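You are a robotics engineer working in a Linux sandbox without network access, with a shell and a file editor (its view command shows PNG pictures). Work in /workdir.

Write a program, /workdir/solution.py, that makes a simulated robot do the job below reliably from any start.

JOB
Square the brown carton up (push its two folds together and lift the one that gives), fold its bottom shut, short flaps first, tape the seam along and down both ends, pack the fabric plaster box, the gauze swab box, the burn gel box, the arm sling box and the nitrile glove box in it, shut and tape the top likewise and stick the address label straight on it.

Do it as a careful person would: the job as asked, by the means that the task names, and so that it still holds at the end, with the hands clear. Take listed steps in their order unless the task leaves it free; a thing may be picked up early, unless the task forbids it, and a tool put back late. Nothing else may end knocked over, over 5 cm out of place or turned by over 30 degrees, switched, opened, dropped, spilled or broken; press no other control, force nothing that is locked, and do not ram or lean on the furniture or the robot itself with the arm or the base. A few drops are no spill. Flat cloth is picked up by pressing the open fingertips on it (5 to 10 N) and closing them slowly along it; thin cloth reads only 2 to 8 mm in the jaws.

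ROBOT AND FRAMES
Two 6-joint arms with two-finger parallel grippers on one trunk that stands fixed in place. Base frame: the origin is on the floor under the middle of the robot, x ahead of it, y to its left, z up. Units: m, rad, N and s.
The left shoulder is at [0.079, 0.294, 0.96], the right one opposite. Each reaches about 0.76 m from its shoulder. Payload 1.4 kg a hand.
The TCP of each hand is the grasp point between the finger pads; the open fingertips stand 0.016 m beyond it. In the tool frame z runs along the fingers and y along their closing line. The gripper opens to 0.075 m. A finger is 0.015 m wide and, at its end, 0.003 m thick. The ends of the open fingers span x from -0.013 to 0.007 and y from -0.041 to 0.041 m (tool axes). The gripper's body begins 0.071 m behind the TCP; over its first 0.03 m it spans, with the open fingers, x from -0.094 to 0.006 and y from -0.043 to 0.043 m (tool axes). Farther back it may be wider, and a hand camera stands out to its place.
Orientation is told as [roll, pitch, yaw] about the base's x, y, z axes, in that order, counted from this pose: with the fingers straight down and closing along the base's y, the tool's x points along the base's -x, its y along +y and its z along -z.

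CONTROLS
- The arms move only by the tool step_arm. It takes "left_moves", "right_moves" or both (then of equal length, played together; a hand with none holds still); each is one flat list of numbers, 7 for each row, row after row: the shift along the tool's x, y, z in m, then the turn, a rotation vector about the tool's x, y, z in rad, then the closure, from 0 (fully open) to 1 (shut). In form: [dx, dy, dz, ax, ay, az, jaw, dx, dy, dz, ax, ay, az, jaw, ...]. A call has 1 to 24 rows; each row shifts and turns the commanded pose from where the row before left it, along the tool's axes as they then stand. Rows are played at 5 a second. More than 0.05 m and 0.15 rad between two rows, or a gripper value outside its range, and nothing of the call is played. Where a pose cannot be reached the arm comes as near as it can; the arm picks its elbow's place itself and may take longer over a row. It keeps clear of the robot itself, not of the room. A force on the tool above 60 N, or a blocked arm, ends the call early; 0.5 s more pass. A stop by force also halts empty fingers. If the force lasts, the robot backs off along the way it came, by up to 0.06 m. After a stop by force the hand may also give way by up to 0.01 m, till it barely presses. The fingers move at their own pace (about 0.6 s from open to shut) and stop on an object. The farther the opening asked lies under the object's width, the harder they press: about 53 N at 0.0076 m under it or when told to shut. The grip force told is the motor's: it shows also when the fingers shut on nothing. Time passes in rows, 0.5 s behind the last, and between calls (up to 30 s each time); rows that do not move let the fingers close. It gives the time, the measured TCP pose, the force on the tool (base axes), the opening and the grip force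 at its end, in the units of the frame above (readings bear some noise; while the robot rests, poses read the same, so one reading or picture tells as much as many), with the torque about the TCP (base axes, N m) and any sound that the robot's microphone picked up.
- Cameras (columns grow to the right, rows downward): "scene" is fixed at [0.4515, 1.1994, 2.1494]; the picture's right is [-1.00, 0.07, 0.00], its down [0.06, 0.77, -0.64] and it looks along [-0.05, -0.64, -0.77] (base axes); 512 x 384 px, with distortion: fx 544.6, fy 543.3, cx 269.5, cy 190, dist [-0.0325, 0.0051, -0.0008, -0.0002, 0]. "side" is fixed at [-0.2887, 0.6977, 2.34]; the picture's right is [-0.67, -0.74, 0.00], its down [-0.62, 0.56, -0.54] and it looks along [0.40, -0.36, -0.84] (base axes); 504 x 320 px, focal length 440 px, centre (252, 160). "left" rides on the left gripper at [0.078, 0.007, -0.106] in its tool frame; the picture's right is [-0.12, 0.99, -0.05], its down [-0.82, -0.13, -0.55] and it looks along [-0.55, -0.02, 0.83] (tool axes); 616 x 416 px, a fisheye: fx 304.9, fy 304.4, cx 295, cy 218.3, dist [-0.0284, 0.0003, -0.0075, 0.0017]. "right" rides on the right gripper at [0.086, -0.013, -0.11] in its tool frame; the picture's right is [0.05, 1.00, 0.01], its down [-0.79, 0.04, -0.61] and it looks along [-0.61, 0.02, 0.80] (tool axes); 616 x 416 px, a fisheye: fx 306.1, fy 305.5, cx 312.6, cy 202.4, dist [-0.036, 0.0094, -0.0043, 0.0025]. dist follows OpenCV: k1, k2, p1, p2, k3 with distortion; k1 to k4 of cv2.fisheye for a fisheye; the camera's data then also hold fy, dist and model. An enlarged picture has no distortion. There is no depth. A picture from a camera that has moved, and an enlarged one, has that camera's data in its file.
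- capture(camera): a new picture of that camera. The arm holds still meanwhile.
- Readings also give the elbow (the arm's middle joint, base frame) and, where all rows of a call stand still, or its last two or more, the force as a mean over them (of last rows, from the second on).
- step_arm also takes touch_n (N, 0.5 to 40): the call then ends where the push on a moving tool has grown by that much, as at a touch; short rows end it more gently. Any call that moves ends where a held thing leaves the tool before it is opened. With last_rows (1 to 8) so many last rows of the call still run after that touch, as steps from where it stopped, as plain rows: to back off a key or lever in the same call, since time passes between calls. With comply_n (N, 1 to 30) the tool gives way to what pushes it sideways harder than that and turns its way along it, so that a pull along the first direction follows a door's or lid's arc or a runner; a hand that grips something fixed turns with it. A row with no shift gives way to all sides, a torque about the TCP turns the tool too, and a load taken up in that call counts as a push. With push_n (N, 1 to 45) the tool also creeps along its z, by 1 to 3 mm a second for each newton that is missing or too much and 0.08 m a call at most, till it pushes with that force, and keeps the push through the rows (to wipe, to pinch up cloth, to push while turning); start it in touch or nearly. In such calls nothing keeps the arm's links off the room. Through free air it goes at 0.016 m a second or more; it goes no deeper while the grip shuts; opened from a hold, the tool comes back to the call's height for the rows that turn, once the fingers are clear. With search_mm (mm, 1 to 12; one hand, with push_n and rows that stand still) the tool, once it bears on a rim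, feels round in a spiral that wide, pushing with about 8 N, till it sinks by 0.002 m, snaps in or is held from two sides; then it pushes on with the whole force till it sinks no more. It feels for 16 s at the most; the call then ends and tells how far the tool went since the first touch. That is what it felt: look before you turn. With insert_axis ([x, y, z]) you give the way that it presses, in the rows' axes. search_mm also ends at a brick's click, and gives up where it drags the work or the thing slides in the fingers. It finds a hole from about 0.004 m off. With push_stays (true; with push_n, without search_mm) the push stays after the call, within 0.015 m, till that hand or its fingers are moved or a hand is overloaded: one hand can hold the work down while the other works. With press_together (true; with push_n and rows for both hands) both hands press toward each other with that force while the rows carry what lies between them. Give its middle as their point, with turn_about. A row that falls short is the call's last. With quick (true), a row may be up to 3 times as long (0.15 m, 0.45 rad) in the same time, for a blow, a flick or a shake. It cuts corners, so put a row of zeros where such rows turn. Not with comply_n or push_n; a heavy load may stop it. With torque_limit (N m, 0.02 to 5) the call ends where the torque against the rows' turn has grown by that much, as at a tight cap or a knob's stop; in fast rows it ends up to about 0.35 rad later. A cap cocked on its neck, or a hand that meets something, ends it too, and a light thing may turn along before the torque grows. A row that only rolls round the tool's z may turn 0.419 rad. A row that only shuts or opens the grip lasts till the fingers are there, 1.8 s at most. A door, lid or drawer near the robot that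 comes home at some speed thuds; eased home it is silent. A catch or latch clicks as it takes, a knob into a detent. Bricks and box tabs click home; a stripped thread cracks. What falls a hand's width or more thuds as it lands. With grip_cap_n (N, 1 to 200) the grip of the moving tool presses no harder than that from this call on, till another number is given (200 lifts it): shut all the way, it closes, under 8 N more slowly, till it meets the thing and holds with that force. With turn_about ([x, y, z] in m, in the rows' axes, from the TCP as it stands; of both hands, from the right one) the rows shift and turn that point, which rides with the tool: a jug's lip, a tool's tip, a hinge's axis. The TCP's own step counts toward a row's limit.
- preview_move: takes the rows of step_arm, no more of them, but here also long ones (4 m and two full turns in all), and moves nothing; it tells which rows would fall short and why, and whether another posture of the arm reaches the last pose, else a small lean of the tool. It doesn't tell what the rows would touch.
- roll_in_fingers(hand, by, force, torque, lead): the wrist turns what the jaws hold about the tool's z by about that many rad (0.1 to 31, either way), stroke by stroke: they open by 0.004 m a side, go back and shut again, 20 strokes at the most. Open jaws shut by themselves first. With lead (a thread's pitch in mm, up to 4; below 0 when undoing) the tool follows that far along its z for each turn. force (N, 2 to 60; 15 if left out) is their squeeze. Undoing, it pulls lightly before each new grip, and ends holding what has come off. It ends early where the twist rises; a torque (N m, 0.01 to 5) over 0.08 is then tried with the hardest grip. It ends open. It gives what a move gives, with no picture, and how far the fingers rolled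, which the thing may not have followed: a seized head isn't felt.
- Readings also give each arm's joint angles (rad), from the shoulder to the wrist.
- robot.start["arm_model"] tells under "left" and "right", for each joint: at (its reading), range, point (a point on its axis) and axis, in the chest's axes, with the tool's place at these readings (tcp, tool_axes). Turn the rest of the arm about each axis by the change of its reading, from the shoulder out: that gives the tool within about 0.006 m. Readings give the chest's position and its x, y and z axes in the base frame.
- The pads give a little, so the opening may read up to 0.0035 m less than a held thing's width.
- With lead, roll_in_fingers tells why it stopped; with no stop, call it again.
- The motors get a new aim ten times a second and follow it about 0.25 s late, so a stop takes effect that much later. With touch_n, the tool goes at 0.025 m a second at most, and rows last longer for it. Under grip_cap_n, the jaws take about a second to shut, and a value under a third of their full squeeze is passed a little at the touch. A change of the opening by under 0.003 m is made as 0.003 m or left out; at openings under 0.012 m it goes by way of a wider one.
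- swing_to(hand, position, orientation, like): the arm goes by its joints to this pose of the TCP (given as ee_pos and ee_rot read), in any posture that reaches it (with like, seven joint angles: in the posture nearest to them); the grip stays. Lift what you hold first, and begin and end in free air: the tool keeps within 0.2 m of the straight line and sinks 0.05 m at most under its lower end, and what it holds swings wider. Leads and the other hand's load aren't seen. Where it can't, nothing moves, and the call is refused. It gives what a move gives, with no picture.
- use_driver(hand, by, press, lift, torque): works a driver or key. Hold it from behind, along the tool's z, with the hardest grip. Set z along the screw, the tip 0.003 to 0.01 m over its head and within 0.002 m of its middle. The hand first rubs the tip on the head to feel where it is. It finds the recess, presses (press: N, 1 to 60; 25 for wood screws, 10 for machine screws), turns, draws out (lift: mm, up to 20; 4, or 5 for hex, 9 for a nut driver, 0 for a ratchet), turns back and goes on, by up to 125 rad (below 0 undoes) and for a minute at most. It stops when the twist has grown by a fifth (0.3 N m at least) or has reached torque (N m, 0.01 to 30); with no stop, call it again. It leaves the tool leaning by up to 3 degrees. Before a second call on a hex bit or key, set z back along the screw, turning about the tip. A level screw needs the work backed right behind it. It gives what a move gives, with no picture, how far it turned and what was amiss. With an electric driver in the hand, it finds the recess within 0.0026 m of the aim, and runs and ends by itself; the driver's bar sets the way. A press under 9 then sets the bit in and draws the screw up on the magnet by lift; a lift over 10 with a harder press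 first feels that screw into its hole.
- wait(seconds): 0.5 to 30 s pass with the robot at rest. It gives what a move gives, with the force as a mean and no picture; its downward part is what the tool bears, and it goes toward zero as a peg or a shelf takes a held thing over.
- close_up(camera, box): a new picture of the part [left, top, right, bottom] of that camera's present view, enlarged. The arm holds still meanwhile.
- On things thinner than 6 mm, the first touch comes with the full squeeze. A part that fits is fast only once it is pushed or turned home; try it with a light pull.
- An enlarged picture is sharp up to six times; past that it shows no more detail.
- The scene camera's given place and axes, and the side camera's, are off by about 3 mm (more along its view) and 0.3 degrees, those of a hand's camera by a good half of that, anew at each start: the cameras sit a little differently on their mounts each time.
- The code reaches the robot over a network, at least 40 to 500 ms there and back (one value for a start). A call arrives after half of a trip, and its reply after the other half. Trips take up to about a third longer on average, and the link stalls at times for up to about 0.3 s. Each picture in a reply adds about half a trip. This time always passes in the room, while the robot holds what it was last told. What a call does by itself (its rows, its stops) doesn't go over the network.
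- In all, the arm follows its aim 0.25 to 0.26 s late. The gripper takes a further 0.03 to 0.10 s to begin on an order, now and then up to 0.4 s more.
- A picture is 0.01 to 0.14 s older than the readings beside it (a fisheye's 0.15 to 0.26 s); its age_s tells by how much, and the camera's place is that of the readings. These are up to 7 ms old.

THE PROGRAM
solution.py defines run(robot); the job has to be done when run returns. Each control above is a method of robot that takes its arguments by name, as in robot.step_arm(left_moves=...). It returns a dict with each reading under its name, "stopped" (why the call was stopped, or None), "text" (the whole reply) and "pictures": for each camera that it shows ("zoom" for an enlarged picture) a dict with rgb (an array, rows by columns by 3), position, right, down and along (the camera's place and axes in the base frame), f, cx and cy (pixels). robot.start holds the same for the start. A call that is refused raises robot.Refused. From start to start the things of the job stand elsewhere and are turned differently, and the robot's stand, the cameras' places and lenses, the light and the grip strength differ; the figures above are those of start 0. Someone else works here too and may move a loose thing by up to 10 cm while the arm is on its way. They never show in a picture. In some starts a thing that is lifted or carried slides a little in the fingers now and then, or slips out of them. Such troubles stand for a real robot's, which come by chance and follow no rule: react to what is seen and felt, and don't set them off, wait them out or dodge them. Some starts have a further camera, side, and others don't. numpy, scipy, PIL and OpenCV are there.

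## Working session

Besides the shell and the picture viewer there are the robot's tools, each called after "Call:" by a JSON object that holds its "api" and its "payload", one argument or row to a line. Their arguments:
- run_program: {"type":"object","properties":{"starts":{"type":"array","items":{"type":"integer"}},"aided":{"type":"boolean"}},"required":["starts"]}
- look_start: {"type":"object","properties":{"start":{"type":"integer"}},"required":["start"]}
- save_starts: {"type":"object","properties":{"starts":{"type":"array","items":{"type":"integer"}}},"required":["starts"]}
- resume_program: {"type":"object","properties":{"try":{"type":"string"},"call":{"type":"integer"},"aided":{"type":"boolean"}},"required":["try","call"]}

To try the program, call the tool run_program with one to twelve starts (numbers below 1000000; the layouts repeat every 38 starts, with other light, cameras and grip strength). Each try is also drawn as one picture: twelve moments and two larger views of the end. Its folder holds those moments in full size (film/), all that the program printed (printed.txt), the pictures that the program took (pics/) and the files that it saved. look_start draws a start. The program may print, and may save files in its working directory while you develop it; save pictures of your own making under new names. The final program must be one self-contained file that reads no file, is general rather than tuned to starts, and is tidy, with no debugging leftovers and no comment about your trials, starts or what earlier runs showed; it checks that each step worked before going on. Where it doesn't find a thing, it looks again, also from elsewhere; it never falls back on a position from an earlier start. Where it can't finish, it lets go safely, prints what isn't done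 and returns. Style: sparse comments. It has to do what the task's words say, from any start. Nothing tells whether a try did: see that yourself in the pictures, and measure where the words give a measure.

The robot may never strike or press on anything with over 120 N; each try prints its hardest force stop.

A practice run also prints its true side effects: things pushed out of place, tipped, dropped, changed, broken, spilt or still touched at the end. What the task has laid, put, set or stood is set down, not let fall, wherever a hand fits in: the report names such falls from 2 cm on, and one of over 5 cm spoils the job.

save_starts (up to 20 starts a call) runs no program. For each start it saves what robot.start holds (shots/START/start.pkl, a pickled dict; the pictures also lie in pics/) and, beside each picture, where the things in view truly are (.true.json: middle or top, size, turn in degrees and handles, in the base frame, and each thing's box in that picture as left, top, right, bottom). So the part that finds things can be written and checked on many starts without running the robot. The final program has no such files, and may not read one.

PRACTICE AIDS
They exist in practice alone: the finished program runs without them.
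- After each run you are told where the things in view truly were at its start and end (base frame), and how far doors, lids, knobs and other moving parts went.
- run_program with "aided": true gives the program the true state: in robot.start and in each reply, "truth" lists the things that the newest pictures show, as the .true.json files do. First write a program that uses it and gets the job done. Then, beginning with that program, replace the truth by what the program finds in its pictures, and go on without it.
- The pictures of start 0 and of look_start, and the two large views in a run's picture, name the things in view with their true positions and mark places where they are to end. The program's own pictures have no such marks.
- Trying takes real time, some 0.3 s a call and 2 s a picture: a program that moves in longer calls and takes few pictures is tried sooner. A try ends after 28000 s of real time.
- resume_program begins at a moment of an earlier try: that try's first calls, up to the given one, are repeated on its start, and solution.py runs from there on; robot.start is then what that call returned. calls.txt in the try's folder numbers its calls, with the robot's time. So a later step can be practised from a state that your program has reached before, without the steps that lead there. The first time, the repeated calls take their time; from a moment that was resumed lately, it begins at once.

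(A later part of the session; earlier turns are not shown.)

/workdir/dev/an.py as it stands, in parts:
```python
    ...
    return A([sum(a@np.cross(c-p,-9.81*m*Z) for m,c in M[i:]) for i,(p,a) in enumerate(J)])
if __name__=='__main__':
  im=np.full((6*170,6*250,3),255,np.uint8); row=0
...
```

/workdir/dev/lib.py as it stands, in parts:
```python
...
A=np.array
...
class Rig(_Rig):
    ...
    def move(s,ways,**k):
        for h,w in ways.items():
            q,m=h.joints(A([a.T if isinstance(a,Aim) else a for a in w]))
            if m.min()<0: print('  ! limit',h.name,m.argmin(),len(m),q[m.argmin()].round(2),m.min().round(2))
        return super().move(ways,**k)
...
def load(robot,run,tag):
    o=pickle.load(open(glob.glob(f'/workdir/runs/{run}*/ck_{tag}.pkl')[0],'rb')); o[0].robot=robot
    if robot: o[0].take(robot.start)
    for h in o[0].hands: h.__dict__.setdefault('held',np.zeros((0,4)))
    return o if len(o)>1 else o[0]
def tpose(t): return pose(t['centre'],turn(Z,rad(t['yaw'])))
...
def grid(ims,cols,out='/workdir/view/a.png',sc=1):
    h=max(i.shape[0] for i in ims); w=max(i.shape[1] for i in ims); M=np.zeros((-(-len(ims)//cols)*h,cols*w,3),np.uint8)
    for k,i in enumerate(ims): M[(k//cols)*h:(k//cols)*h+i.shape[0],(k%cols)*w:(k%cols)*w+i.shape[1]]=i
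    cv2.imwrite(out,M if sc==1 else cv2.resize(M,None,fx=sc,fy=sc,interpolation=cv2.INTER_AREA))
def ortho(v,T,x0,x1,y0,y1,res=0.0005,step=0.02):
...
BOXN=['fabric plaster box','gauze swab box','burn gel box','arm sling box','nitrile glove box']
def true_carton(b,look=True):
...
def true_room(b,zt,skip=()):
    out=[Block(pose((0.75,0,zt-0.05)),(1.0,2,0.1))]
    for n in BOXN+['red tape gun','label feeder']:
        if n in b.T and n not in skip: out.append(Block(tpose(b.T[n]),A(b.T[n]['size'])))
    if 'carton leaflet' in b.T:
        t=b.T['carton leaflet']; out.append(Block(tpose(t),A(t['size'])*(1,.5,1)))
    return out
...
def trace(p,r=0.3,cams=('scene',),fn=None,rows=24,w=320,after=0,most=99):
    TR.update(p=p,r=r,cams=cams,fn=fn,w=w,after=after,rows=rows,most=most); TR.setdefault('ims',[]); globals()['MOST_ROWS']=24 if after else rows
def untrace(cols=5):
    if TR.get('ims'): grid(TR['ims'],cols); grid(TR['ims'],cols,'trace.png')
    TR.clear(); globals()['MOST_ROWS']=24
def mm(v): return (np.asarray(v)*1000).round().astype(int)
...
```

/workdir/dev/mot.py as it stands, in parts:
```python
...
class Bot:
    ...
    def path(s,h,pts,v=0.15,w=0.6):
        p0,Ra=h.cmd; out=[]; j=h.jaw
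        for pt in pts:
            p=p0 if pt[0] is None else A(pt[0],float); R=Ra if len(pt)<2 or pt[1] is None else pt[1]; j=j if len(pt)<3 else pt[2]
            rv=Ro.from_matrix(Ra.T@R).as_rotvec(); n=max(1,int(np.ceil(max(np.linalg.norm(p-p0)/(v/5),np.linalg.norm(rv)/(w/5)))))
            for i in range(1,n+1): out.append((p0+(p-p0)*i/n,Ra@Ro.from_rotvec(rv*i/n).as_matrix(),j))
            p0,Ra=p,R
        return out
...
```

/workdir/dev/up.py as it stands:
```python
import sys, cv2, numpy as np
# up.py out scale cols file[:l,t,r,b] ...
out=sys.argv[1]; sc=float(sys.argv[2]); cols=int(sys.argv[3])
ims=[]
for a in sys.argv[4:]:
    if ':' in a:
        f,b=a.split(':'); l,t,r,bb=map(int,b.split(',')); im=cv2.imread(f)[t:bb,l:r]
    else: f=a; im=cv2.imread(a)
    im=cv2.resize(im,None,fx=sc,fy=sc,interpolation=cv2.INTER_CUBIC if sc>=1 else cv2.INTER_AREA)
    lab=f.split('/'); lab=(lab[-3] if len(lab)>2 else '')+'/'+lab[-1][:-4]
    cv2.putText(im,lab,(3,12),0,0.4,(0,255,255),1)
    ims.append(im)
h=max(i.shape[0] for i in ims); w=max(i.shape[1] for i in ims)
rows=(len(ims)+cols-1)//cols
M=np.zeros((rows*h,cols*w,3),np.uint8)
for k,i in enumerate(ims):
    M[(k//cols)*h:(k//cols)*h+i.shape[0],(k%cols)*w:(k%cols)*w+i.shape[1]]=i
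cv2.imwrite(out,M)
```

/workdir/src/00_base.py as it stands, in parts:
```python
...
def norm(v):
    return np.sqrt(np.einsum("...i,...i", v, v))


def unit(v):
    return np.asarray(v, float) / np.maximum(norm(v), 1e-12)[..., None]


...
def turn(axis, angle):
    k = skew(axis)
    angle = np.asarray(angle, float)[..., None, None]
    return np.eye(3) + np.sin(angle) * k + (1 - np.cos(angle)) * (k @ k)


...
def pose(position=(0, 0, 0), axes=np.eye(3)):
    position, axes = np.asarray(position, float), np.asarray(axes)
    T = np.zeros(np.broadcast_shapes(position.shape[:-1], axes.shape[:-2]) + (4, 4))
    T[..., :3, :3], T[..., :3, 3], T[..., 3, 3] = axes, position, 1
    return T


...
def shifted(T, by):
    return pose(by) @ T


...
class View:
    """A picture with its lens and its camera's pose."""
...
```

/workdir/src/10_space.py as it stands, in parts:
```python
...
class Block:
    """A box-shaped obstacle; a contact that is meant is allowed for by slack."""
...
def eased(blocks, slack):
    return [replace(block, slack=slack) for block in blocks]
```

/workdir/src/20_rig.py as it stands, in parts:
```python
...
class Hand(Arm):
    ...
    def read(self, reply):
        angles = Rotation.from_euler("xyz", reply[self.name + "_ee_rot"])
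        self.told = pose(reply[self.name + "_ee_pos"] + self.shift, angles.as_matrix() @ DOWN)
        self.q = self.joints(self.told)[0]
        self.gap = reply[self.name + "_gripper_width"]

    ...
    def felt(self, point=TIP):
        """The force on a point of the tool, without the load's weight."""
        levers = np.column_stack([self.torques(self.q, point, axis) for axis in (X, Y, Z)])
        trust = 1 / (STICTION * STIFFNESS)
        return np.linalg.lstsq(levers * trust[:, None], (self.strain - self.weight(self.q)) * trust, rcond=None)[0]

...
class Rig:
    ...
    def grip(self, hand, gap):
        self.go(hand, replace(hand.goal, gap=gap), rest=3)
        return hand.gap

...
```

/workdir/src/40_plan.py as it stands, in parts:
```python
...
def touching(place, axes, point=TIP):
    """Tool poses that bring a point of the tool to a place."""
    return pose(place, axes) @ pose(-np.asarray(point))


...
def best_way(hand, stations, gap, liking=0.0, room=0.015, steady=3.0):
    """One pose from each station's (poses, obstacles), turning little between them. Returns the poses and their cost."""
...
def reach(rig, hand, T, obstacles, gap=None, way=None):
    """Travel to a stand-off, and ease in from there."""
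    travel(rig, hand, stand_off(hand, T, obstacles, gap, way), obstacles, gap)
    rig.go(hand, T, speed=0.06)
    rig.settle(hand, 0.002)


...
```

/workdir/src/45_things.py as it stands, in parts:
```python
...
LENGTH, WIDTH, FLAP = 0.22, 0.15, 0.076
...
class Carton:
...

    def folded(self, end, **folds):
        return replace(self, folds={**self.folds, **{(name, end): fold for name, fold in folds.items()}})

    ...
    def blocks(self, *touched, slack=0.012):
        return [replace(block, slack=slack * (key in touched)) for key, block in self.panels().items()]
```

```bash
cd /workdir && cat src/30_calib.py; cat solution.py; cat dev/t_survey.py; ls runs | tail -12; python3 -c "
import json;d=json.load(open('shots/0/pics/000_scene.true.json'));
for t in (d if isinstance(d,list) else d.get('things',d)): print(t)" | cut -c1-260
```

```text
# ---------------------------------------------------------------- calibration

def features(view):
    sift = cv2.SIFT_create(1500, contrastThreshold=0.02, enable_precise_upscale=True)
    keys, looks = sift.detectAndCompute(cv2.cvtColor(view.rgb, cv2.COLOR_RGB2GRAY), None)
    if len(keys) < 2:
        return np.tile(Z, (2, 1)), np.zeros((2, 128), np.float32)
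    return view.own_rays([key.pt for key in keys]), np.sqrt(looks / looks.sum(axis=1, keepdims=True))


def matches(one, two, A, B):
    """Indices of the features that two pictures share, taken from poses A and B."""
    likeness = one[1] @ two[1].T
    a, b = np.arange(len(likeness)), likeness.argmax(axis=1)
    best, mutual = likeness[a, b], likeness.argmax(axis=0)[b] == a
    likeness[a, b] = 0
    good = mutual & (1 - best < 0.6 * (1 - likeness.max(axis=1)))
    ra, rb = one[0][a], two[0][b]
    baseline = B[:3, 3] - A[:3, 3]
    if norm(baseline) < 1e-4:
        good &= norm(ra - rb) < 0.002
        return a[good], b[good]
    good &= np.abs(np.cross(ra @ A[:3, :3].T, rb @ B[:3, :3].T) @ unit(baseline)) < 0.2
    good &= (ra[:, 2] > 0.3) & (rb[:, 2] > 0.3) & (norm(ra - rb) > 0.01)
    a, b, ra, rb = a[good], b[good], ra[good], rb[good]
    if len(a) >= 12:
        _, fits = cv2.findEssentialMat(ra[:, :2] / ra[:, 2:], rb[:, :2] / rb[:, 2:], np.eye(3), cv2.RANSAC, 0.99, 0.003)
        if fits is not None and fits.sum() >= 10:
            return a[fits.ravel() > 0], b[fits.ravel() > 0]
    return a[:0], b[:0]


def tracks(views):
    """Sightings of points seen thrice or more: the view's number, the point's number and the ray."""
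    found = [features(view) for view in views]
    first = np.cumsum([0] + [len(rays) for rays, _ in found])
    links = np.hstack([np.array(matches(found[i], found[j], views[i].T, views[j].T)) + first[[i, j], None]
                       for i in range(len(views)) for j in range(i)])
    graph = sparse.coo_matrix((np.ones(links.shape[1]), links), (first[-1],) * 2)
    label = connected_components(graph, directed=False)[1]
    keep = np.bincount(label)[label] >= 3
    if keep.sum() < 200:
        raise Failed("the cameras show too little to calibrate the arms")
    seen_in = np.repeat(np.arange(len(views)), np.diff(first))
    return seen_in[keep], np.unique(label[keep], return_inverse=True)[1], np.vstack([f[0] for f in found])[keep]


def summed(index, values, shape):
    total = np.zeros(shape + values.shape[1:])
    np.add.at(total, index, values)
    return total


def adjust(views, poses_of, spread):
    """Bundle adjustment of the parameters behind the views' poses. Returns them and the well seen points."""
    view, point, rays = tracks(views)
    focal = vec(*[v.f[0] for v in views])[view]
    x, N, K, eye = np.zeros(len(spread)), point.max() + 1, len(views), np.eye(3)
    T = poses_of(x)[view]
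    d = np.einsum("nij,nj->ni", T[:, :3, :3], rays)
    across = eye - d[:, :, None] * d[:, None]
    P = np.linalg.solve(summed(point, across + 1e-3 * eye, (N,)),
                        summed(point, across @ T[:, :3, 3:] + 1e-3 * (T[:, :3, 3:] + 0.4 * d[..., None]), (N,)))[..., 0]
    for step in range(24):
        T = poses_of(x)
        moved = (poses_of(x + 1e-6 * np.eye(len(x))) - T) / 1e-6
        turns = (moved[..., :3, :3] @ T[:, :3, :3].mT)[..., [2, 0, 1], [1, 2, 0]]
        D = np.concatenate([moved[..., :3, 3], turns], axis=2).reshape(len(x), -1).T
        d = np.einsum("nij,nj->ni", T[view, :3, :3], rays)
        far, v = norm(P[point] - T[view, :3, 3]), unit(P[point] - T[view, :3, 3])
        miss = (v - d) * focal[:, None]
        scale = max(0.7, 20 * 0.75 ** step)
        w = ((far > 0.08) / (scale ** 2 + norm(miss) ** 2))[:, None, None]
        by_point = (eye - v[:, :, None] * v[:, None]) * (focal / far)[:, None, None]
        by_view = np.concatenate([-by_point, skew(v) * focal[:, None, None]], axis=2)
        V = inv(summed(point, w * by_point @ by_point, (N,)) + 10 * eye)
        W = summed((point, view), w * by_view.mT @ by_point, (N, K)).reshape(N, K * 6, 3)
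        U = sparse.block_diag(list(summed(view, w * by_view.mT @ by_view, (K,)))).toarray()
        point_slope = summed(point, w * by_point @ miss[..., None], (N,))
        slope = summed(view, w * by_view.mT @ miss[..., None], (K,)).ravel() - (W @ V @ point_slope).sum(axis=0)[:, 0]
        curve = U - np.tensordot(W @ V, W, ([0, 2], [0, 2]))
        dx = -np.linalg.solve(D.T @ curve @ D + np.diag(spread ** -2), D.T @ slope + x / spread ** 2)
        x += dx
        P -= (V @ (point_slope + W.mT @ (D @ dx)[:, None]))[..., 0]
    return x, P[np.bincount(point, norm(miss) < 1.2) >= 4]


def calibrate(rig, views):
    """Find the arms' offsets and flex and the cameras' true places from pictures of the room."""
    fixed = list(rig.fixed)
    per_hand = np.r_[0.015, 0.015, 0.015, 0.06, 0.06, 0.06, FLEX * 0.6, [0.002] * 3, [0.003] * 3, [0.005] * 6]
    per_view = vec(0.001, 0.001, 0.001, 0.002, 0.003, 0.004)
    spread = np.r_[per_hand, per_hand, np.tile([0.004] * 3 + [0.005] * 3, len(fixed)), np.tile(per_view, len(views))]
    on_hand = [[k for k, view in enumerate(views) if view.name == hand.name] for hand in rig.hands]
    angles = [np.array([views[k].q for k in own]) for own in on_hand]
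    weights = [np.array([hand.own_weight(q) for q in own]) for hand, own in zip(rig.hands, angles)]

    def nudged(T, by):
        return T @ pose(by[..., :3], turn(unit(by[..., 3:]), norm(by[..., 3:])))

    def base_shift(hand, offset, flex, error):
        # the readings are nearly right at the fingertips of an arm in its usual posture
        truly = USUAL + offset + (FLEX + flex) * hand.own_weight(USUAL)
        return error[..., :3] + (hand.tool(USUAL) - hand.tool(truly))[..., :3, 3]

    def poses_of(x):
        T = np.zeros(x.shape[:-1] + (len(views), 4, 4))
        x = x.reshape(x.shape[:-1] + (-1, 6))
        for k, name in enumerate(fixed):
            T[..., [view.name == name for view in views], :, :] = nudged(rig.fixed[name].told, x[..., [8 + k], :])
        for k, hand in enumerate(rig.hands):
            offset, flex, mount, error = (x[..., [4 * k + i], :] for i in range(4))
            q = angles[k] + offset + (FLEX + flex) * weights[k] + x[..., 8 + len(fixed):, :][..., on_hand[k], :]
            tools = shifted(hand.tool(q), base_shift(hand, offset, flex, error))
            T[..., on_hand[k], :, :] = tools @ nudged(hand.mount, mount)
        return T

    best, points = adjust(views, poses_of, spread)
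    for view, T in zip(views, poses_of(best)):
        view.T = T
    best = best.reshape(-1, 6)
    for k, name in enumerate(fixed):
        rig.fixed[name].T = nudged(rig.fixed[name].told, best[8 + k])
    for k, hand in enumerate(rig.hands):
        hand.offset, flex, mount, error = best[4 * k:4 * k + 4]
        hand.flex, hand.mount = FLEX + flex, nudged(hand.mount, mount)
        hand.shift = base_shift(hand, hand.offset, flex, error)
        hand.base = hand.base + hand.shift
        hand.told, hand.order = shifted(hand.told, hand.shift), shifted(hand.order, hand.shift)
        hand.goal = Aim(hand.T, hand.goal.gap)
    return points


# x, y (towards the hand's own side), z, roll, pitch, yaw of the left hand; the right one mirrors them
OUTLOOKS = ((0.36, 0.45, 0.96, 0.0, 0.05, 0.1), (0.38, 0.36, 0.93, -0.15, -0.1, -1.3),
            (0.30, 0.22, 0.99, -0.5, -0.1, 0.2), (0.44, 0.22, 0.98, 0.3, -0.5, -0.7),
            (0.42, 0.10, 0.93, -0.4, -0.1, 0.8), (0.38, 0.02, 0.98, -0.2, -0.2, -0.1),
            (0.36, -0.12, 0.95, -0.6, -0.3, 0.2), (0.33, 0.05, 0.92, 0.4, -0.2, -1.5),
            (0.28, 0.15, 0.93, 0.1, 0.1, -0.3))


def parked(hand):
    return pose((0.20, 0.52 * hand.side, 1.0), turn(Z, 0.9 * hand.side) @ turn(Y, -0.25) @ DOWN)


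def survey(rig):
    """Look at the bench from many sides and calibrate. Returns the views and the points found in them."""
    for hand in rig.hands:
        rig.swing(hand, parked(hand))
    views = []
    for name in rig.fixed:
        views.append(rig.look(name))
        for y in (-0.3, 0, 0.3):
            views.append(rig.look(name, vec(0.52, y, 0.8) + np.array(list(product((-0.25, 0.25), (-0.2, 0.2), (0,))))))
    for hand in rig.hands:
        lags = []
        for x, y, z, roll, pitch, yaw in OUTLOOKS:
            axes = Rotation.from_euler("xyz", (roll * hand.side, pitch, yaw * hand.side)).as_matrix() @ DOWN
            T = pose((x, y * hand.side, z), axes)
            if rig.swing(hand, hand.tool(hand.joints(T)[0] + 0.03 * vec(1, 1, -1, 1, 1, 1) * (-1) ** len(lags))):
                rig.go(hand, T, speed=0.03, rest=2)
                views.append(rig.look(hand.name))
                views[-1].q = hand.q
                lags.append((hand.joints(hand.order)[0] - hand.q) * hand.heading)
        if len(lags) < 4:
            raise Failed("the %s arm cannot look around" % hand.name)
        hand.stiction = np.clip(np.mean(lags, axis=0), 0.4 * STICTION, 2 * STICTION)
        rig.swing(hand, parked(hand))
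    views = [view for view in views if view]
    return views, calibrate(rig, views)
import sys; sys.path.insert(0,'/workdir/dev')
from lib import *
def run(robot):
    b=Rig(robot); views,points=survey(b)
    pickle.dump((views,points),open('views.pkl','wb')); b.save('cal')
import sys; sys.path.insert(0,'/workdir/dev')
from lib import *
def run(robot):
    b=Rig(robot); views,points=survey(b)
    pickle.dump((views,points),open('views.pkl','wb')); b.save('cal')
025_start8
026_start8
027_start8
028_start8
029_start8
030_start8
031_start0
031_start1
031_start2
031_start3
031_start4
031_start5
{'name': 'brown carton', 'centre': [0.415, 0.091, 0.74], 'size': [0.22, 0.101, 0.004], 'yaw': -69.0, 'tilt': 0, 'foot_top_z': [0.738, 0.743], 'box': [235, 200, 284, 236]}
{'name': 'fabric plaster box', 'centre': [0.446, 0.379, 0.75], 'size': [0.081, 0.048, 0.025], 'yaw': -99.0, 'tilt': 0, 'foot_top_z': [0.738, 0.762], 'box': [240, 266, 259, 295]}
{'name': 'brown carton inside', 'top': [0.373, 0.075, 0.817], 'size': [0.208, 0.138], 'yaw': -69.0}
{'name': 'gauze swab box', 'centre': [0.354, 0.388, 0.756], 'size': [0.067, 0.051, 0.036], 'yaw': 35.0, 'tilt': 0, 'foot_top_z': [0.738, 0.774], 'box': [268, 265, 296, 296]}
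{'name': 'burn gel box', 'centre': [0.478, -0.474, 0.752], 'size': [0.09, 0.032, 0.029], 'yaw': 118.0, 'tilt': 0, 'foot_top_z': [0.738, 0.766], 'box': [221, 82, 240, 103]}
{'name': 'arm sling box', 'centre': [0.714, -0.365, 0.752], 'size': [0.076, 0.049, 0.029], 'yaw': 98.0, 'tilt': 0, 'foot_top_z': [0.738, 0.766], 'box': [161, 104, 178, 124]}
{'name': 'nitrile glove box', 'centre': [0.36, 0.313, 0.753], 'size': [0.076, 0.046, 0.03], 'yaw': -158.0, 'tilt': 0, 'foot_top_z': [0.738, 0.768], 'box': [263, 247, 293, 273]}
{'name': 'address label', 'centre': [0.546, 0.411, 0.813], 'size': [0.064, 0.096, 0.0], 'yaw': -58.0, 'tilt': 0, 'foot_top_z': [0.812, 0.813], 'box': [194, 265, 235, 299]}
{'name': 'brown carton left wall', 'centre': [0.402, 0.124, 0.747], 'moves': 'turns', 'axis': [-0.93, -0.36, 0.0], 'pivot': [0.429, 0.054, 0.747], 'now': 2.0, 'shut_open': [90.0, 0.0], 'box': [237, 194, 283, 235]}
{'name': 'brown carton left bottom flap', 'centre': [0.323, 0.093, 0.747], 'handles': [[0.304, 0.06, 0.747]], 'moves': 'turns', 'axis': [0.36, -0.93, 0.03], 'pivot': [0.358, 0.107, 0.747], 'now': 0.0, 'shut_open': [90.0, 0.0], 'box': [266, 189, 304, 223]}
{'name': 'brown carton left top flap', 'centre': [0.481, 0.155, 0.747], 'handles': [[0.509, 0.165, 0.747]], 'moves': 'turns', 'axis': [-0.36, 0.93, -0.03], 'pivot': [0.446, 0.141, 0.747], 'now': 0.0, 'shut_open': [90.0, 0.0], 'box': [216, 201, 256, 243]}
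{'name': 'brown carton front bottom flap', 'centre': [0.332, 0.059, 0.74], 'handles': [[0.291, 0.081, 0.74]], 'moves': 'turns', 'axis': [-0.36, 0.93, 0.01], 'pivot': [0.368, 0.073, 0.74], 'now': 0.0, 'shut_open': [90.0, 0.0], 'box': [285, 190, 305, 223]}
{'name': 'brown carton front top flap', 'centre': [0.498, 0.123, 0.74], 'handles': [[0.525, 0.134, 0.74]], 'moves': 'turns', 'axis': [0.36, -0.93, -0.01], 'pivot': [0.462, 0.11, 0.74], 'now': 0.0, 'shut_open': [90.0, 0.0], 'box': [208, 196, 253, 244]}
{'name': 'brown carton back wall', 'centre': [0.469, -0.049, 0.748], 'moves': 'turns', 'axis': [-0.93, -0.36, 0.0], 'pivot': [0.509, -0.151, 0.746], 'now': 178.0, 'shut_open': [90.0, 0.0], 'box': [211, 151, 261, 201]}
{'name': 'brown carton back bottom flap', 'centre': [0.386, -0.081, 0.748], 'handles': [[0.371, -0.125, 0.748]], 'moves': 'turns', 'axis': [0.36, -0.93, -0.01], 'pivot': [0.422, -0.067, 0.748], 'now': 0.0, 'shut_open': [90.0, 0.0], 'box': [242, 145, 268, 186]}
{'name': 'brown carton back top flap', 'centre': [0.552, -0.016, 0.748], 'handles': [[0.58, -0.006, 0.748]], 'moves': 'turns', 'axis': [-0.36, 0.93, 0.01], 'pivot': [0.516, -0.03, 0.748], 'now': 0.0, 'shut_open': [90.0, 0.0], 'box': [191, 157, 235, 208]}
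```

View /workdir/start0/pics/000_scene.png

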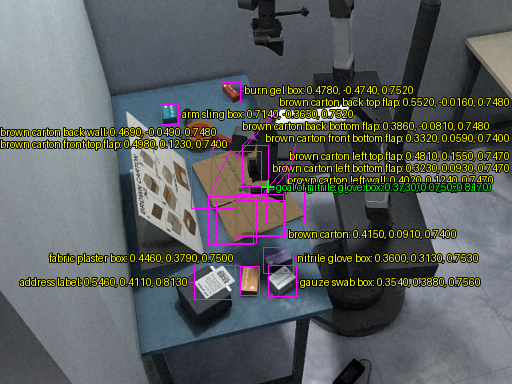

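```bash
cd /workdir && python3 - <<'E'
import json,glob
for s in range(38):
    d={}
    for f in glob.glob(f'shots/{s}/pics/*.true.json'):
        j=json.load(open(f)); j=j if isinstance(j,list) else j.get('things',j)
        for t in j: d[t['name']]=t
    c=d['brown carton']; bw=d.get('brown carton back wall',{}); g=d.get('red tape gun',{}); l=d.get('address label',{})
    print(s,c['centre'][:2],int(c['yaw']),c['size'][:2],bw.get('now'),'gun',g.get('centre',[0,0])[:2],g.get('yaw'),g.get('size',[0])[0],'lab',l.get('centre',[0,0])[:2],l.get('yaw'))
E
```

```text
0 [0.415, 0.091] -69 [0.22, 0.101] 178.0 gun [0, 0] None 0 lab [0.546, 0.411] -58.0
1 [0.449, -0.013] -83 [0.22, 0.101] 178.0 gun [0.537, -0.319] -4.0 0.307 lab [0.621, 0.225] -75.0
2 [0.466, 0.009] -114 [0.22, 0.101] 178.0 gun [0.5, -0.33] -53.0 0.307 lab [0.612, 0.279] -98.0
3 [0.437, -0.109] -103 [0.22, 0.101] 178.0 gun [0.395, -0.467] -53.0 0.307 lab [0.615, 0.102] -103.0
4 [0.399, 0.068] -91 [0.22, 0.101] None gun [0.412, -0.28] 10.0 0.307 lab [0.531, 0.31] -91.0
5 [0.34, 0.115] -87 [0.22, 0.101] 178.0 gun [0.449, -0.278] 0.0 0.307 lab [0.48, 0.331] -84.0
6 [0.426, 0.04] -86 [0.22, 0.101] 178.0 gun [0.476, -0.301] 8.0 0.307 lab [0.537, 0.292] -86.0Traceback (most recent call last):
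  File "<stdin>", line 7, in <module>
KeyError: 'brown carton'
```

```bash
cd /workdir && cat > src/55_square.py <<'E'


# ---------------------------------------------------------------- squaring the carton

CREASE = 0.35
TIP_THICKNESS = 0.0032


def corner_first(push, side):
    """Tool axes that lead with the front corner of one fingertip."""
    x, y, z = (ANY_AXES.mT @ push).T * vec(1, side, 1)[:, None]
    return ANY_AXES[(x > 0.15) & (y > 0.15) & (z - 0.14 * y > 0.1)]


def fold_way(hand, stages, room, shear_tilt=0.0):
    """Poses that keep a fingertip's corner in a fold. At first the other finger rests on the table and sets its height."""
    k, side = (1 - hand.side) // 2, -hand.side
    height = stages[0].folds_at()[k, 2] - stages[0].folds_at()[0, 2] + 0.0035
    gap = max(height / 0.45 - 2 * TIP_THICKNESS, 0)
    stations = []
    for stage in stages:
        fold, opposite = stage.folds_at()[[k, 1 - k]]
        axes = corner_first(unit((opposite - fold) * (1, 1, k)), side)
        if stage is stages[0]:
            rise = side * axes[:, 2, 1]
            axes = axes[(rise > 0.3 + 0.2 * (1 - k)) & (rise < 0.6) & (axes[:, 2, 0] < -0.05)]
        near = [Block(pose(fold), (0.03,) * 3)]
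        stations.append((touching(fold, axes, (0.007, side * (gap / 2 + TIP_THICKNESS), 0.016)),
                         eased(room[:1] + stage.blocks(), 0.004) + room[1:] + TRUNK))
    way, cost = best_way(hand, stations, gap, room=0.008)
    gap = max(height / (side * way[0][2, 1]) - 2 * TIP_THICKNESS, 0) * k
    return [T[:3, :3] for T in way], gap, cost


def square(rig, bench, force=14.0):
    flat, room = bench.carton, bench.room()
    along = flat.T[:3, 0]
    stages = [replace(flat, T=shifted(flat.T, along * WIDTH * (1 - max(np.cos(shear), 0)) / 2), shear=shear)
              for shear in rad([2, 32, 60, 85, 105])]
    axes, corners = {}, {}
    for k, hand in enumerate(rig.hands):
        axes[hand], gap, cost = fold_way(hand, stages, room)
        print(hand.name, 'cost', cost, 'gap', gap, [a[:, 2].round(2) for a in axes[hand]], axes[hand][0][:, 0].round(2))
        rig.grip(hand, gap)
        corners[hand] = vec(0.007, -hand.side * (hand.gap / 2 + TIP_THICKNESS), 0.016)
        beside = touching(flat.folds_at()[k] - 0.008 * hand.side * along + 0.008 * Z, axes[hand][0], corners[hand])
        reach(rig, hand, beside, room + flat.blocks(), way=Z)

    def aims(n, force, off=0.0, down=0.0, lift=0.0):
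        folds = stages[n].folds_at()
        across = unit(folds[1] - folds[0])
        return {hand: [Aim(touching(fold - off * hand.side * along + lift * Z, axes[hand][n], corners[hand]), None,
                           force * hand.side * across - down * Z, corners[hand])] for hand, fold in zip(rig.hands, folds)}

    def span():
        return norm(np.subtract(*[at(hand.T, corners[hand]) for hand in rig.hands]))

    rig.corners = corners
    rig.move(aims(0, 0, 0.008, 4), speed=0.03)
    rig.move(aims(0, 6, 0, 3), speed=0.02)
    rig.move(aims(0, force), speed=0.02)
    for n in range(1, 5):
        lever = LENGTH * WIDTH * np.sin(stages[n].shear) / norm(np.subtract(*stages[n].folds_at()))
        rig.move(aims(n, force if n == 1 else CREASE / lever, lift=0.003), speed=0.06)
E
python3 - <<'E'
import re
p='/workdir/src/45_things.py'; s=open(p).read()
s=s.replace('''    def folded(self, end''','''    def folds_at(self):
        """The middles of the two edges along which the carton was laid flat."""
        return at(self.T, [(-LENGTH / 2, WIDTH / 2, 0),
                           (LENGTH / 2 + WIDTH * np.cos(self.shear), WIDTH * (0.5 - np.sin(self.shear)), 0)])

    def folded(self, end''')
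open(p,'w').write(s)
E
cat >> dev/lib.py <<'E'
class TrueBench:
    def __init__(s,b,start):
        s.rig=b; s.start=start
        for f in glob.glob(f'/workdir/shots/{start%38}/pics/*.true.json'):
            j=json.load(open(f))
            for t in (j if isinstance(j,list) else j.get('things',j)): b.T.setdefault(t['name'].replace('brown carton ',''),t)
        s.carton=true_carton(b); s.table=np.median([b.T[n]['foot_top_z'][0] for n in BOXN if n in b.T])
    def room(s,*skip): return true_room(s.rig,s.table,skip)
    def find_carton(s,*a,**k): s.carton=true_carton(s.rig); return s.carton
def here(): return int(os.getcwd().split('start')[-1])
E
cat > dev/t.py <<'E'
from lib import *
for st in range(6):
    b=load(None,f'031_start{st}','cal')
    for f in glob.glob(f'/workdir/shots/{st}/pics/*.true.json'):
        j=json.load(open(f))
        for t in (j if isinstance(j,list) else j.get('things',j)): b.T.setdefault(t['name'].replace('brown carton ',''),t)
    b.fresh=[t['name'] for t in b.T.values()]
    flat=true_carton(b,False); zt=np.median([b.T[n]['foot_top_z'][0] for n in BOXN if n in b.T]); room=true_room(b,zt)
    along=flat.T[:3,0]; print(st,mm(flat.folds_at()-zt*Z))
    stages = [replace(flat, T=shifted(flat.T, along * WIDTH * (1 - max(np.cos(shear), 0)) / 2), shear=shear) for shear in rad([2, 32, 60, 85, 105])]
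    for h in b.hands:
        t=time.time(); ax,gap,cost=fold_way(h,stages,room); print(h.name,round(cost,1),round(gap,4),[a[:,2].round(1) for a in ax],ax[0][:,0].round(1),round(time.time()-t,1))
E
cd dev && python3 t.py | sed 's/array//g'
```

```text
0 [[ 375  194    5]
 [ 509 -151    7]]
left 8.3 0 [([ 0.5, -0.4, -0.8]), ([ 0.5, -0.4, -0.8]), ([ 0.5, -0.4, -0.8]), ([ 0.5, -0.6, -0.6]), ([ 0.5, -0.6, -0.6])] [-0.8 -0.6 -0.1] 0.0
right 212.1 0.007 [([ 0.3,  0.5, -0.8]), ([ 0.3,  0.5, -0.8]), ([ 0.3,  0.5, -0.8]), ([ 0.3,  0.5, -0.8]), ([ 0.3,  0.5, -0.8])] [-0.9 -0.2 -0.5] 0.0
1 [[ 436   96    4]
 [ 479 -271    9]]
left 8.9 0 [([ 0.3, -0.5, -0.8]), ([ 0.3, -0.5, -0.8]), ([ 0.3, -0.5, -0.8]), ([ 0.3, -0.7, -0.6]), ([ 0.3, -0.7, -0.6])] [-0.9 -0.3 -0.1] 0.0
right 213.2 0.0144 [([ 0.2,  0.4, -0.9]), ([ 0.2,  0.4, -0.9]), ([ 0.2,  0.4, -0.9]), ([ 0.2,  0.4, -0.9]), ([ 0.2,  0.4, -0.9])] [-0.9  0.3 -0.1] 0.0
2 [[ 510  109    5]
 [ 362 -229    8]]
left 8.8 0.0 [([ 0.3, -0.5, -0.8]), ([ 0.1, -0.6, -0.8]), ([ 0.1, -0.8, -0.6]), ([ 0.1, -0.8, -0.6]), ([ 0.1, -0.8, -0.6])] [-0.9 -0.1 -0.3] 0.0
right 113.9 0.0051 [([ 0.6,  0. , -0.8]), ([ 0.4,  0. , -0.9]), ([ 0.4,  0. , -0.9]), ([ 0.4,  0. , -0.9]), ([ 0.4,  0. , -0.9])] [-0.2  1.  -0.2] 0.0
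3 [[ 462   -2    4]
 [ 380 -362    9]]
left 121.9 0.0 [([ 0.3, -0.5, -0.8]), ([ 0.2, -0.4, -0.9]), ([ 0.3, -0.5, -0.8]), ([ 0.3, -0.7, -0.6]), ([ 0.3, -0.7, -0.6])] [-0.9 -0.1 -0.3] 0.0
right 209.1 0.0163 [([ 0.6,  0.2, -0.8]), ([ 0.6,  0.2, -0.8]), ([ 0.6,  0.2, -0.8]), ([ 0.6,  0.2, -0.8]), ([ 0.6,  0.2, -0.8])] [-0.8  0.4 -0.5] 0.1
4 [[ 401  178    4]
 [ 392 -192    9]]
left 253.0 0.0 [([ 0.5, -0.4, -0.8]), ([ 0.5, -0.4, -0.8]), ([ 0.5, -0.4, -0.8]), ([ 0.5, -0.6, -0.6]), ([ 0.5, -0.6, -0.6])] [-0.9 -0.4 -0.3] 0.0
right 149.2 0.0163 [([ 0.6,  0.2, -0.8]), ([ 0.6,  0.2, -0.8]), ([ 0.6,  0.2, -0.8]), ([ 0.6,  0.2, -0.8]), ([ 0.6,  0.2, -0.8])] [-0.8  0.4 -0.5] 0.0
5 [[ 335  225    4]
 [ 352 -145    9]]
left 9.8 0 [([ 0.3, -0.5, -0.8]), ([ 0.3, -0.5, -0.8]), ([ 0.3, -0.5, -0.8]), ([ 0.5, -0.6, -0.6]), ([ 0.5, -0.6, -0.6])] [-0.9 -0.3 -0.1] 0.0
right 7.1 0.0153 [([ 0.5,  0.4, -0.8]), ([ 0.5,  0.4, -0.8]), ([ 0.5,  0.4, -0.8]), ([ 0.5,  0.4, -0.8]), ([ 0.5,  0.4, -0.8])] [-0.9  0.1 -0.5] 0.0
```

```bash
cd /workdir && cat > dev/layouts.py <<'E'
from lib import *
def start_truth(st):
    d={}
    for f in glob.glob(f'/workdir/shots/{st}/pics/*.true.json'):
        j=json.load(open(f))
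        for t in (j if isinstance(j,list) else j.get('things',j)): d[t['name'].replace('brown carton ','')]=t
    return d
class Fake: pass
def layout(st):
    b=Fake(); b.T=start_truth(st); b.fresh=[t['name'] for t in b.T.values()]
    try: c=true_carton(b,False)
    except Exception as e: c=None
    return b.T,c
if __name__=='__main__':
    ims=[]
    for st in range(38):
        T,c=layout(st); im=np.full((150,270,3),255,np.uint8)
        P=lambda p:(A([(0.65-A(p)[...,1])*200,(0.85-A(p)[...,0])*200]).T).astype(np.int32)
        def box(T4,size,col): cv2.fillPoly(im,[P(at(T4,A([[-.5,-.5,0],[.5,-.5,0],[.5,.5,0],[-.5,.5,0]])*size))],col)
        if c:
            for bl in c.blocks(): cv2.fillPoly(im,[cv2.convexHull(P(bl.corners))],(120,160,200))
        for n,col in zip(BOXN+['label feeder','address label','carton leaflet'],[(0,128,255),(150,150,150),(0,0,255),(160,160,0),(200,0,150),(0,0,0),(200,255,200),(230,230,230)]):
            if n in T: box(tpose(T[n]),A(T[n]['size']),col)
        if 'red tape gun' in T:
            G=tpose(T['red tape gun']); box(G@pose((-.09,-.017,0)),A([.127,.023,0]),(0,0,150)); cv2.circle(im,tuple(P(at(G,(.029,.008,0)))),11,(0,0,150),-1); box(G@pose((.11,-.035,0)),A([.08,.05,0]),(0,0,150))
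        for y in(.3,-.3): cv2.circle(im,tuple(P([.06,y])),96,(0,200,0),1)
        cv2.putText(im,str(st),(2,12),0,.45,(0,0,0),1); im[-1]=0; im[:,-1]=0; ims.append(im)
    grid(ims,5)
E
cd dev && python3 layouts.py
```

```text
/workdir/dev/lib.py:87: UserWarning: Optimal rotation is not uniquely or poorly defined for the given sets of vectors.
  a,w=A(a),A(w); Rm,e=Rotation.align_vectors(w-w.mean(0),a-a.mean(0)); Rm=Rm.as_matrix()
```

View /workdir/view/a.png

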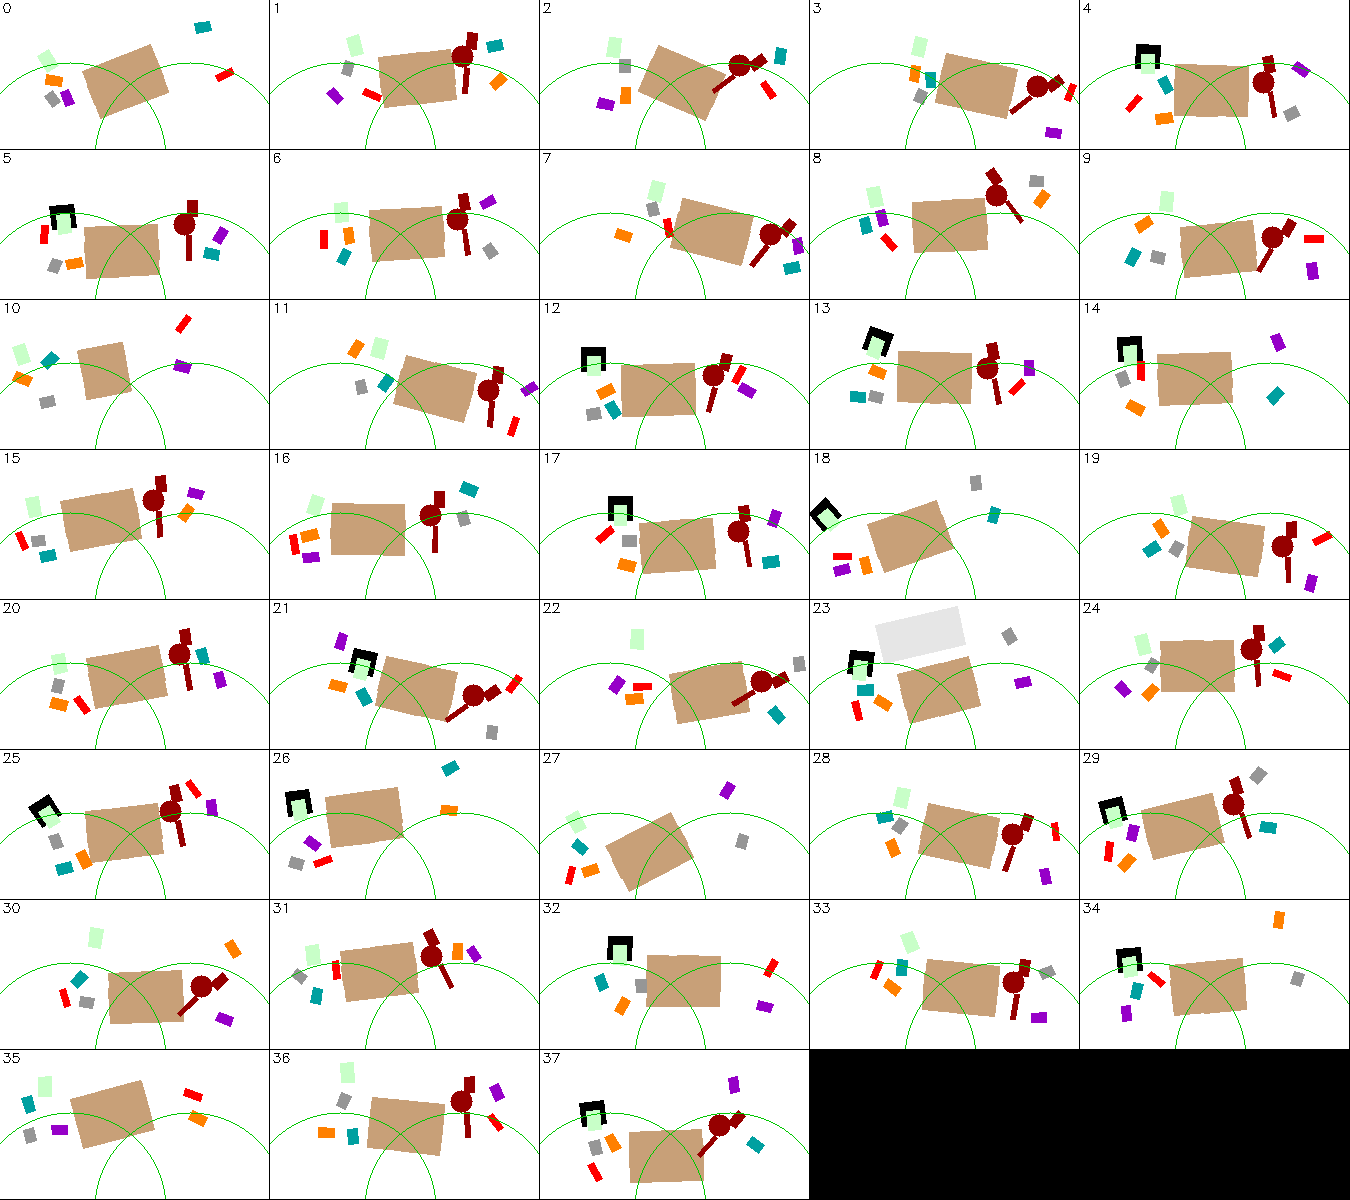

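```bash
cd /workdir && cat > dev/t.py <<'E'
from lib import *
ims=[]
for st in [2,22,30,37,32,7,0,10,18]:
    s=pickle.load(open(f'/workdir/shots/{st}/start.pkl','rb'))
    n='side' if 'side' in s['pictures'] and st in(0,10,18) else 'scene'
    v=View(n,s['pictures'][n])
    im=ortho(v,pose((0,0,0.75),turn(Z,-np.pi/2)),-0.6,0.75,0.12,0.85,0.003,0); cv2.putText(im,str(st),(2,14),0,.5,(0,255,255)); ims.append(im)
grid(ims,3)
E
cd dev && python3 t.py
```

```text
(no output)
```

View /workdir/view/a.png

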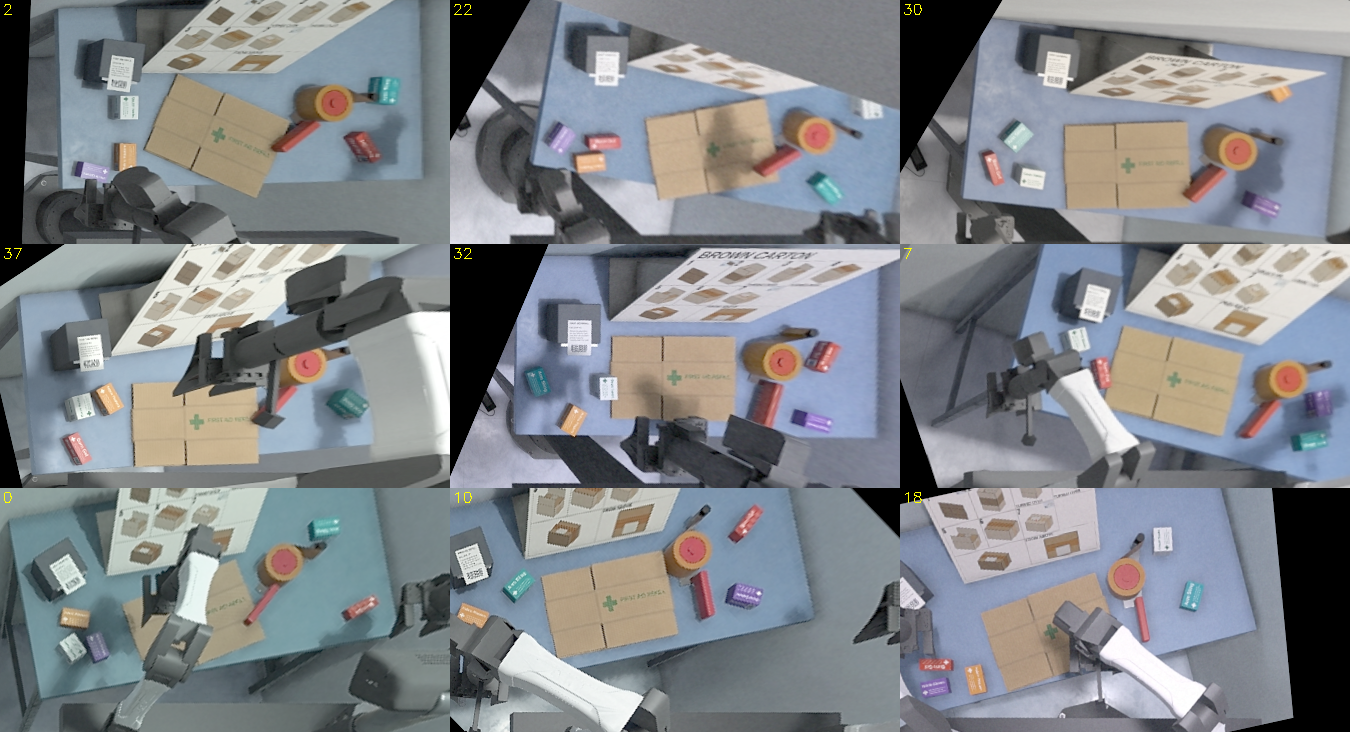

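```bash
cd /workdir
cat >> src/45_things.py <<'E'


# the tape gun lying on its side: x to its nose, z up from the middle of the roll
HANDLE, ROLL, ROLLER = vec(-0.09, -0.017, 0), vec(0.029, 0.008, 0), vec(0.133, -0.05, 0)
ROLLER_RADIUS = 0.012


def gun_blocks(T):
    return [Block(T @ pose(HANDLE), vec(0.127, 0.023, 0.032)), Block(T @ pose((0.112, -0.038, 0)), vec(0.07, 0.05, 0.058)),
            *(Block(T @ pose(ROLL, turn(Z, k * np.pi / 4)), vec(0.104, 0.043, 0.058)) for k in range(4))]
E
python3 - <<'E'
p='/workdir/dev/lib.py'; s=open(p).read()
s=s.replace("""    for n in BOXN+['red tape gun','label feeder']:""","""    if 'red tape gun' in b.T and 'red tape gun' not in skip: out+=gun_blocks(tpose(b.T['red tape gun']))
    if 'address label' in b.T and 'label feeder' not in b.T: out.append(Block(tpose(b.T['address label'])@pose((0,.035,-.0375)),vec(.12,.118,.075)))
    for n in BOXN+['label feeder']:""")
open(p,'w').write(s)
E
cat > solution.py <<'E'
import sys; sys.path.insert(0,'/workdir/dev')
from lib import *
def run(robot):
    b=load(robot,f'031_start{here()}','cal'); w=TrueBench(b,here())
    def st():
        c=true_carton(b); s='%s f%s'%(folds(c)[:6],mm(c.folds_at()-w.table*Z).ravel())
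        if hasattr(b,'corners'): s+=' tip-fold %s felt %s'%(mm([at(h.T,b.corners[h]) for h in b.hands]-c.folds_at()).ravel(),A([h.felt() for h in b.hands]).round().ravel())
        return s
    trace(w.carton.folds_at().mean(0)+0.05*Z,0.27,fn=st,after=b.n+3)
    try: square(b,w)
    finally: untrace()
E
```

```text
(no output)
```

Call:
{"api": "resume_program", "payload": {
  "try": "031_start5",
  "call": 66,
  "aided": true
}}

```text
start 5: the program crashed; ended at 69 s after 2 calls; force stops 0; side effects: none; picture: runs/032_start5/film.png
truly, at the start (base frame, m): brown carton middle [0.34, 0.115, 0.743], turned -87.0 degrees; fabric plaster box middle [0.282, 0.278, 0.753], turned -79.0 degrees; brown carton inside top [0.295, 0.113, 0.82], turned -87.0 degrees; gauze swab box middle [0.27, 0.375, 0.759], turned 160.0 degrees; burn gel box middle [0.428, 0.427, 0.755], turned 177.0 degrees; arm sling box middle [0.329, -0.408, 0.755], turned 79.0 degrees; nitrile glove box middle [0.424, -0.453, 0.756], turned 149.0 degrees; address label middle [0.48, 0.331, 0.816], turned -84.0 degrees; brown carton left wall middle [0.338, 0.15, 0.749], turned to 2.0 degrees (shut 90.0, open 0.0); brown carton left bottom flap middle [0.253, 0.146, 0.749], turned to 0.0 degrees (shut 90.0, open 0.0); brown carton left top flap middle [0.423, 0.154, 0.749], turned to 0.0 degrees (shut 90.0, open 0.0); brown carton front bottom flap middle [0.251, 0.111, 0.743], turned to 0.0 degrees (shut 90.0, open 0.0); brown carton front top flap middle [0.429, 0.119, 0.743], turned to 0.0 degrees (shut 90.0, open 0.0); red tape gun middle [0.449, -0.278, 0.77], turned 0.0 degrees; label feeder middle [0.515, 0.335, 0.779], turned -84.0 degrees; brown carton back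 wall middle [0.347, -0.035, 0.752], turned to 178.0 degrees (shut 90.0, open 0.0)
truly, at the end (base frame, m): brown carton middle [0.34, 0.115, 0.743], turned -87.0 degrees; fabric plaster box middle [0.282, 0.278, 0.753], turned -79.0 degrees; brown carton inside top [0.295, 0.113, 0.82], turned -87.0 degrees; gauze swab box middle [0.27, 0.375, 0.759], turned 160.0 degrees; burn gel box middle [0.428, 0.427, 0.755], turned 177.0 degrees; arm sling box middle [0.329, -0.408, 0.755], turned 79.0 degrees; nitrile glove box middle [0.424, -0.453, 0.756], turned 149.0 degrees; address label middle [0.48, 0.331, 0.816], turned -84.0 degrees; label feeder middle [0.515, 0.335, 0.779], turned -84.0 degrees; red tape gun middle [0.449, -0.278, 0.77], turned 0.0 degrees
truly, parts that move: brown carton left wall turns from 90 (shut) to 0 (open) degrees: 2 at the start, 2 to 2 on the way, 2 at the end; brown carton left bottom flap turns from 90 (shut) to 0 (open) degrees: 0 at the start, 0 to 0 on the way, 0 at the end; brown carton left top flap turns from 90 (shut) to 0 (open) degrees: 0 at the start, 0 to 0 on the way, 0 at the end; brown carton front bottom flap turns from 90 (shut) to 0 (open) degrees: 0 at the start, 0 to 0 on the way, 0 at the end; brown carton front top flap turns from 90 (shut) to 0 (open) degrees: 0 at the start, 0 to 0 on the way, 0 at the end; brown carton back wall turns from 90 (shut) to 0 (open) degrees: 178 at the start, 178 to 178 on the way, 178 at the end; brown carton right bottom flap turns from 90 (shut) to 0 (open) degrees: -0 at the start, -0 to -0 on the way, -0 at the end; brown carton right wall turns from 90 (shut) to 0 (open) degrees: 2 at the start, 2 to 2 on the way, 2 at the end
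Traceback (most recent call last):
  File "solution.py", line 4, in run
    b=load(robot,f'031_start{here()}','cal'); w=TrueBench(b,here())
                                                ~~~~~~~~~^^^^^^^^^^
  File "/workdir/dev/lib.py", line 122, in __init__
    s.carton=true_carton(b); s.table=np.median([b.T[n]['foot_top_z'][0] for n in BOXN if n in b.T])
             ~~~~~~~~~~~^^^
  File "/workdir/dev/lib.py", line 87, in true_carton
    a,w=A(a),A(w); Rm,e=Rotation.align_vectors(w-w.mean(0),a-a.mean(0)); Rm=Rm.as_matrix()
                        ~~~~~~~~~~~~~~~~~~~~~~^^^^^^^^^^^^^^^^^^^^^^^^^
  File "scipy/spatial/transform/_rotation.pyx", line 3560, in scipy.spatial.transform._rotation.Rotation.align_vectors
ValueError: Cannot align zero length primary vectors
```

```bash
cd /workdir && ls runs/032_start5/pics | tail -5; python3 dev/up.py view/a.png 1 2 $(ls runs/032_start5/pics/*.png | tail -2)
```

```text
079_scene.json
079_scene.png
080_side.json
080_side.png
```

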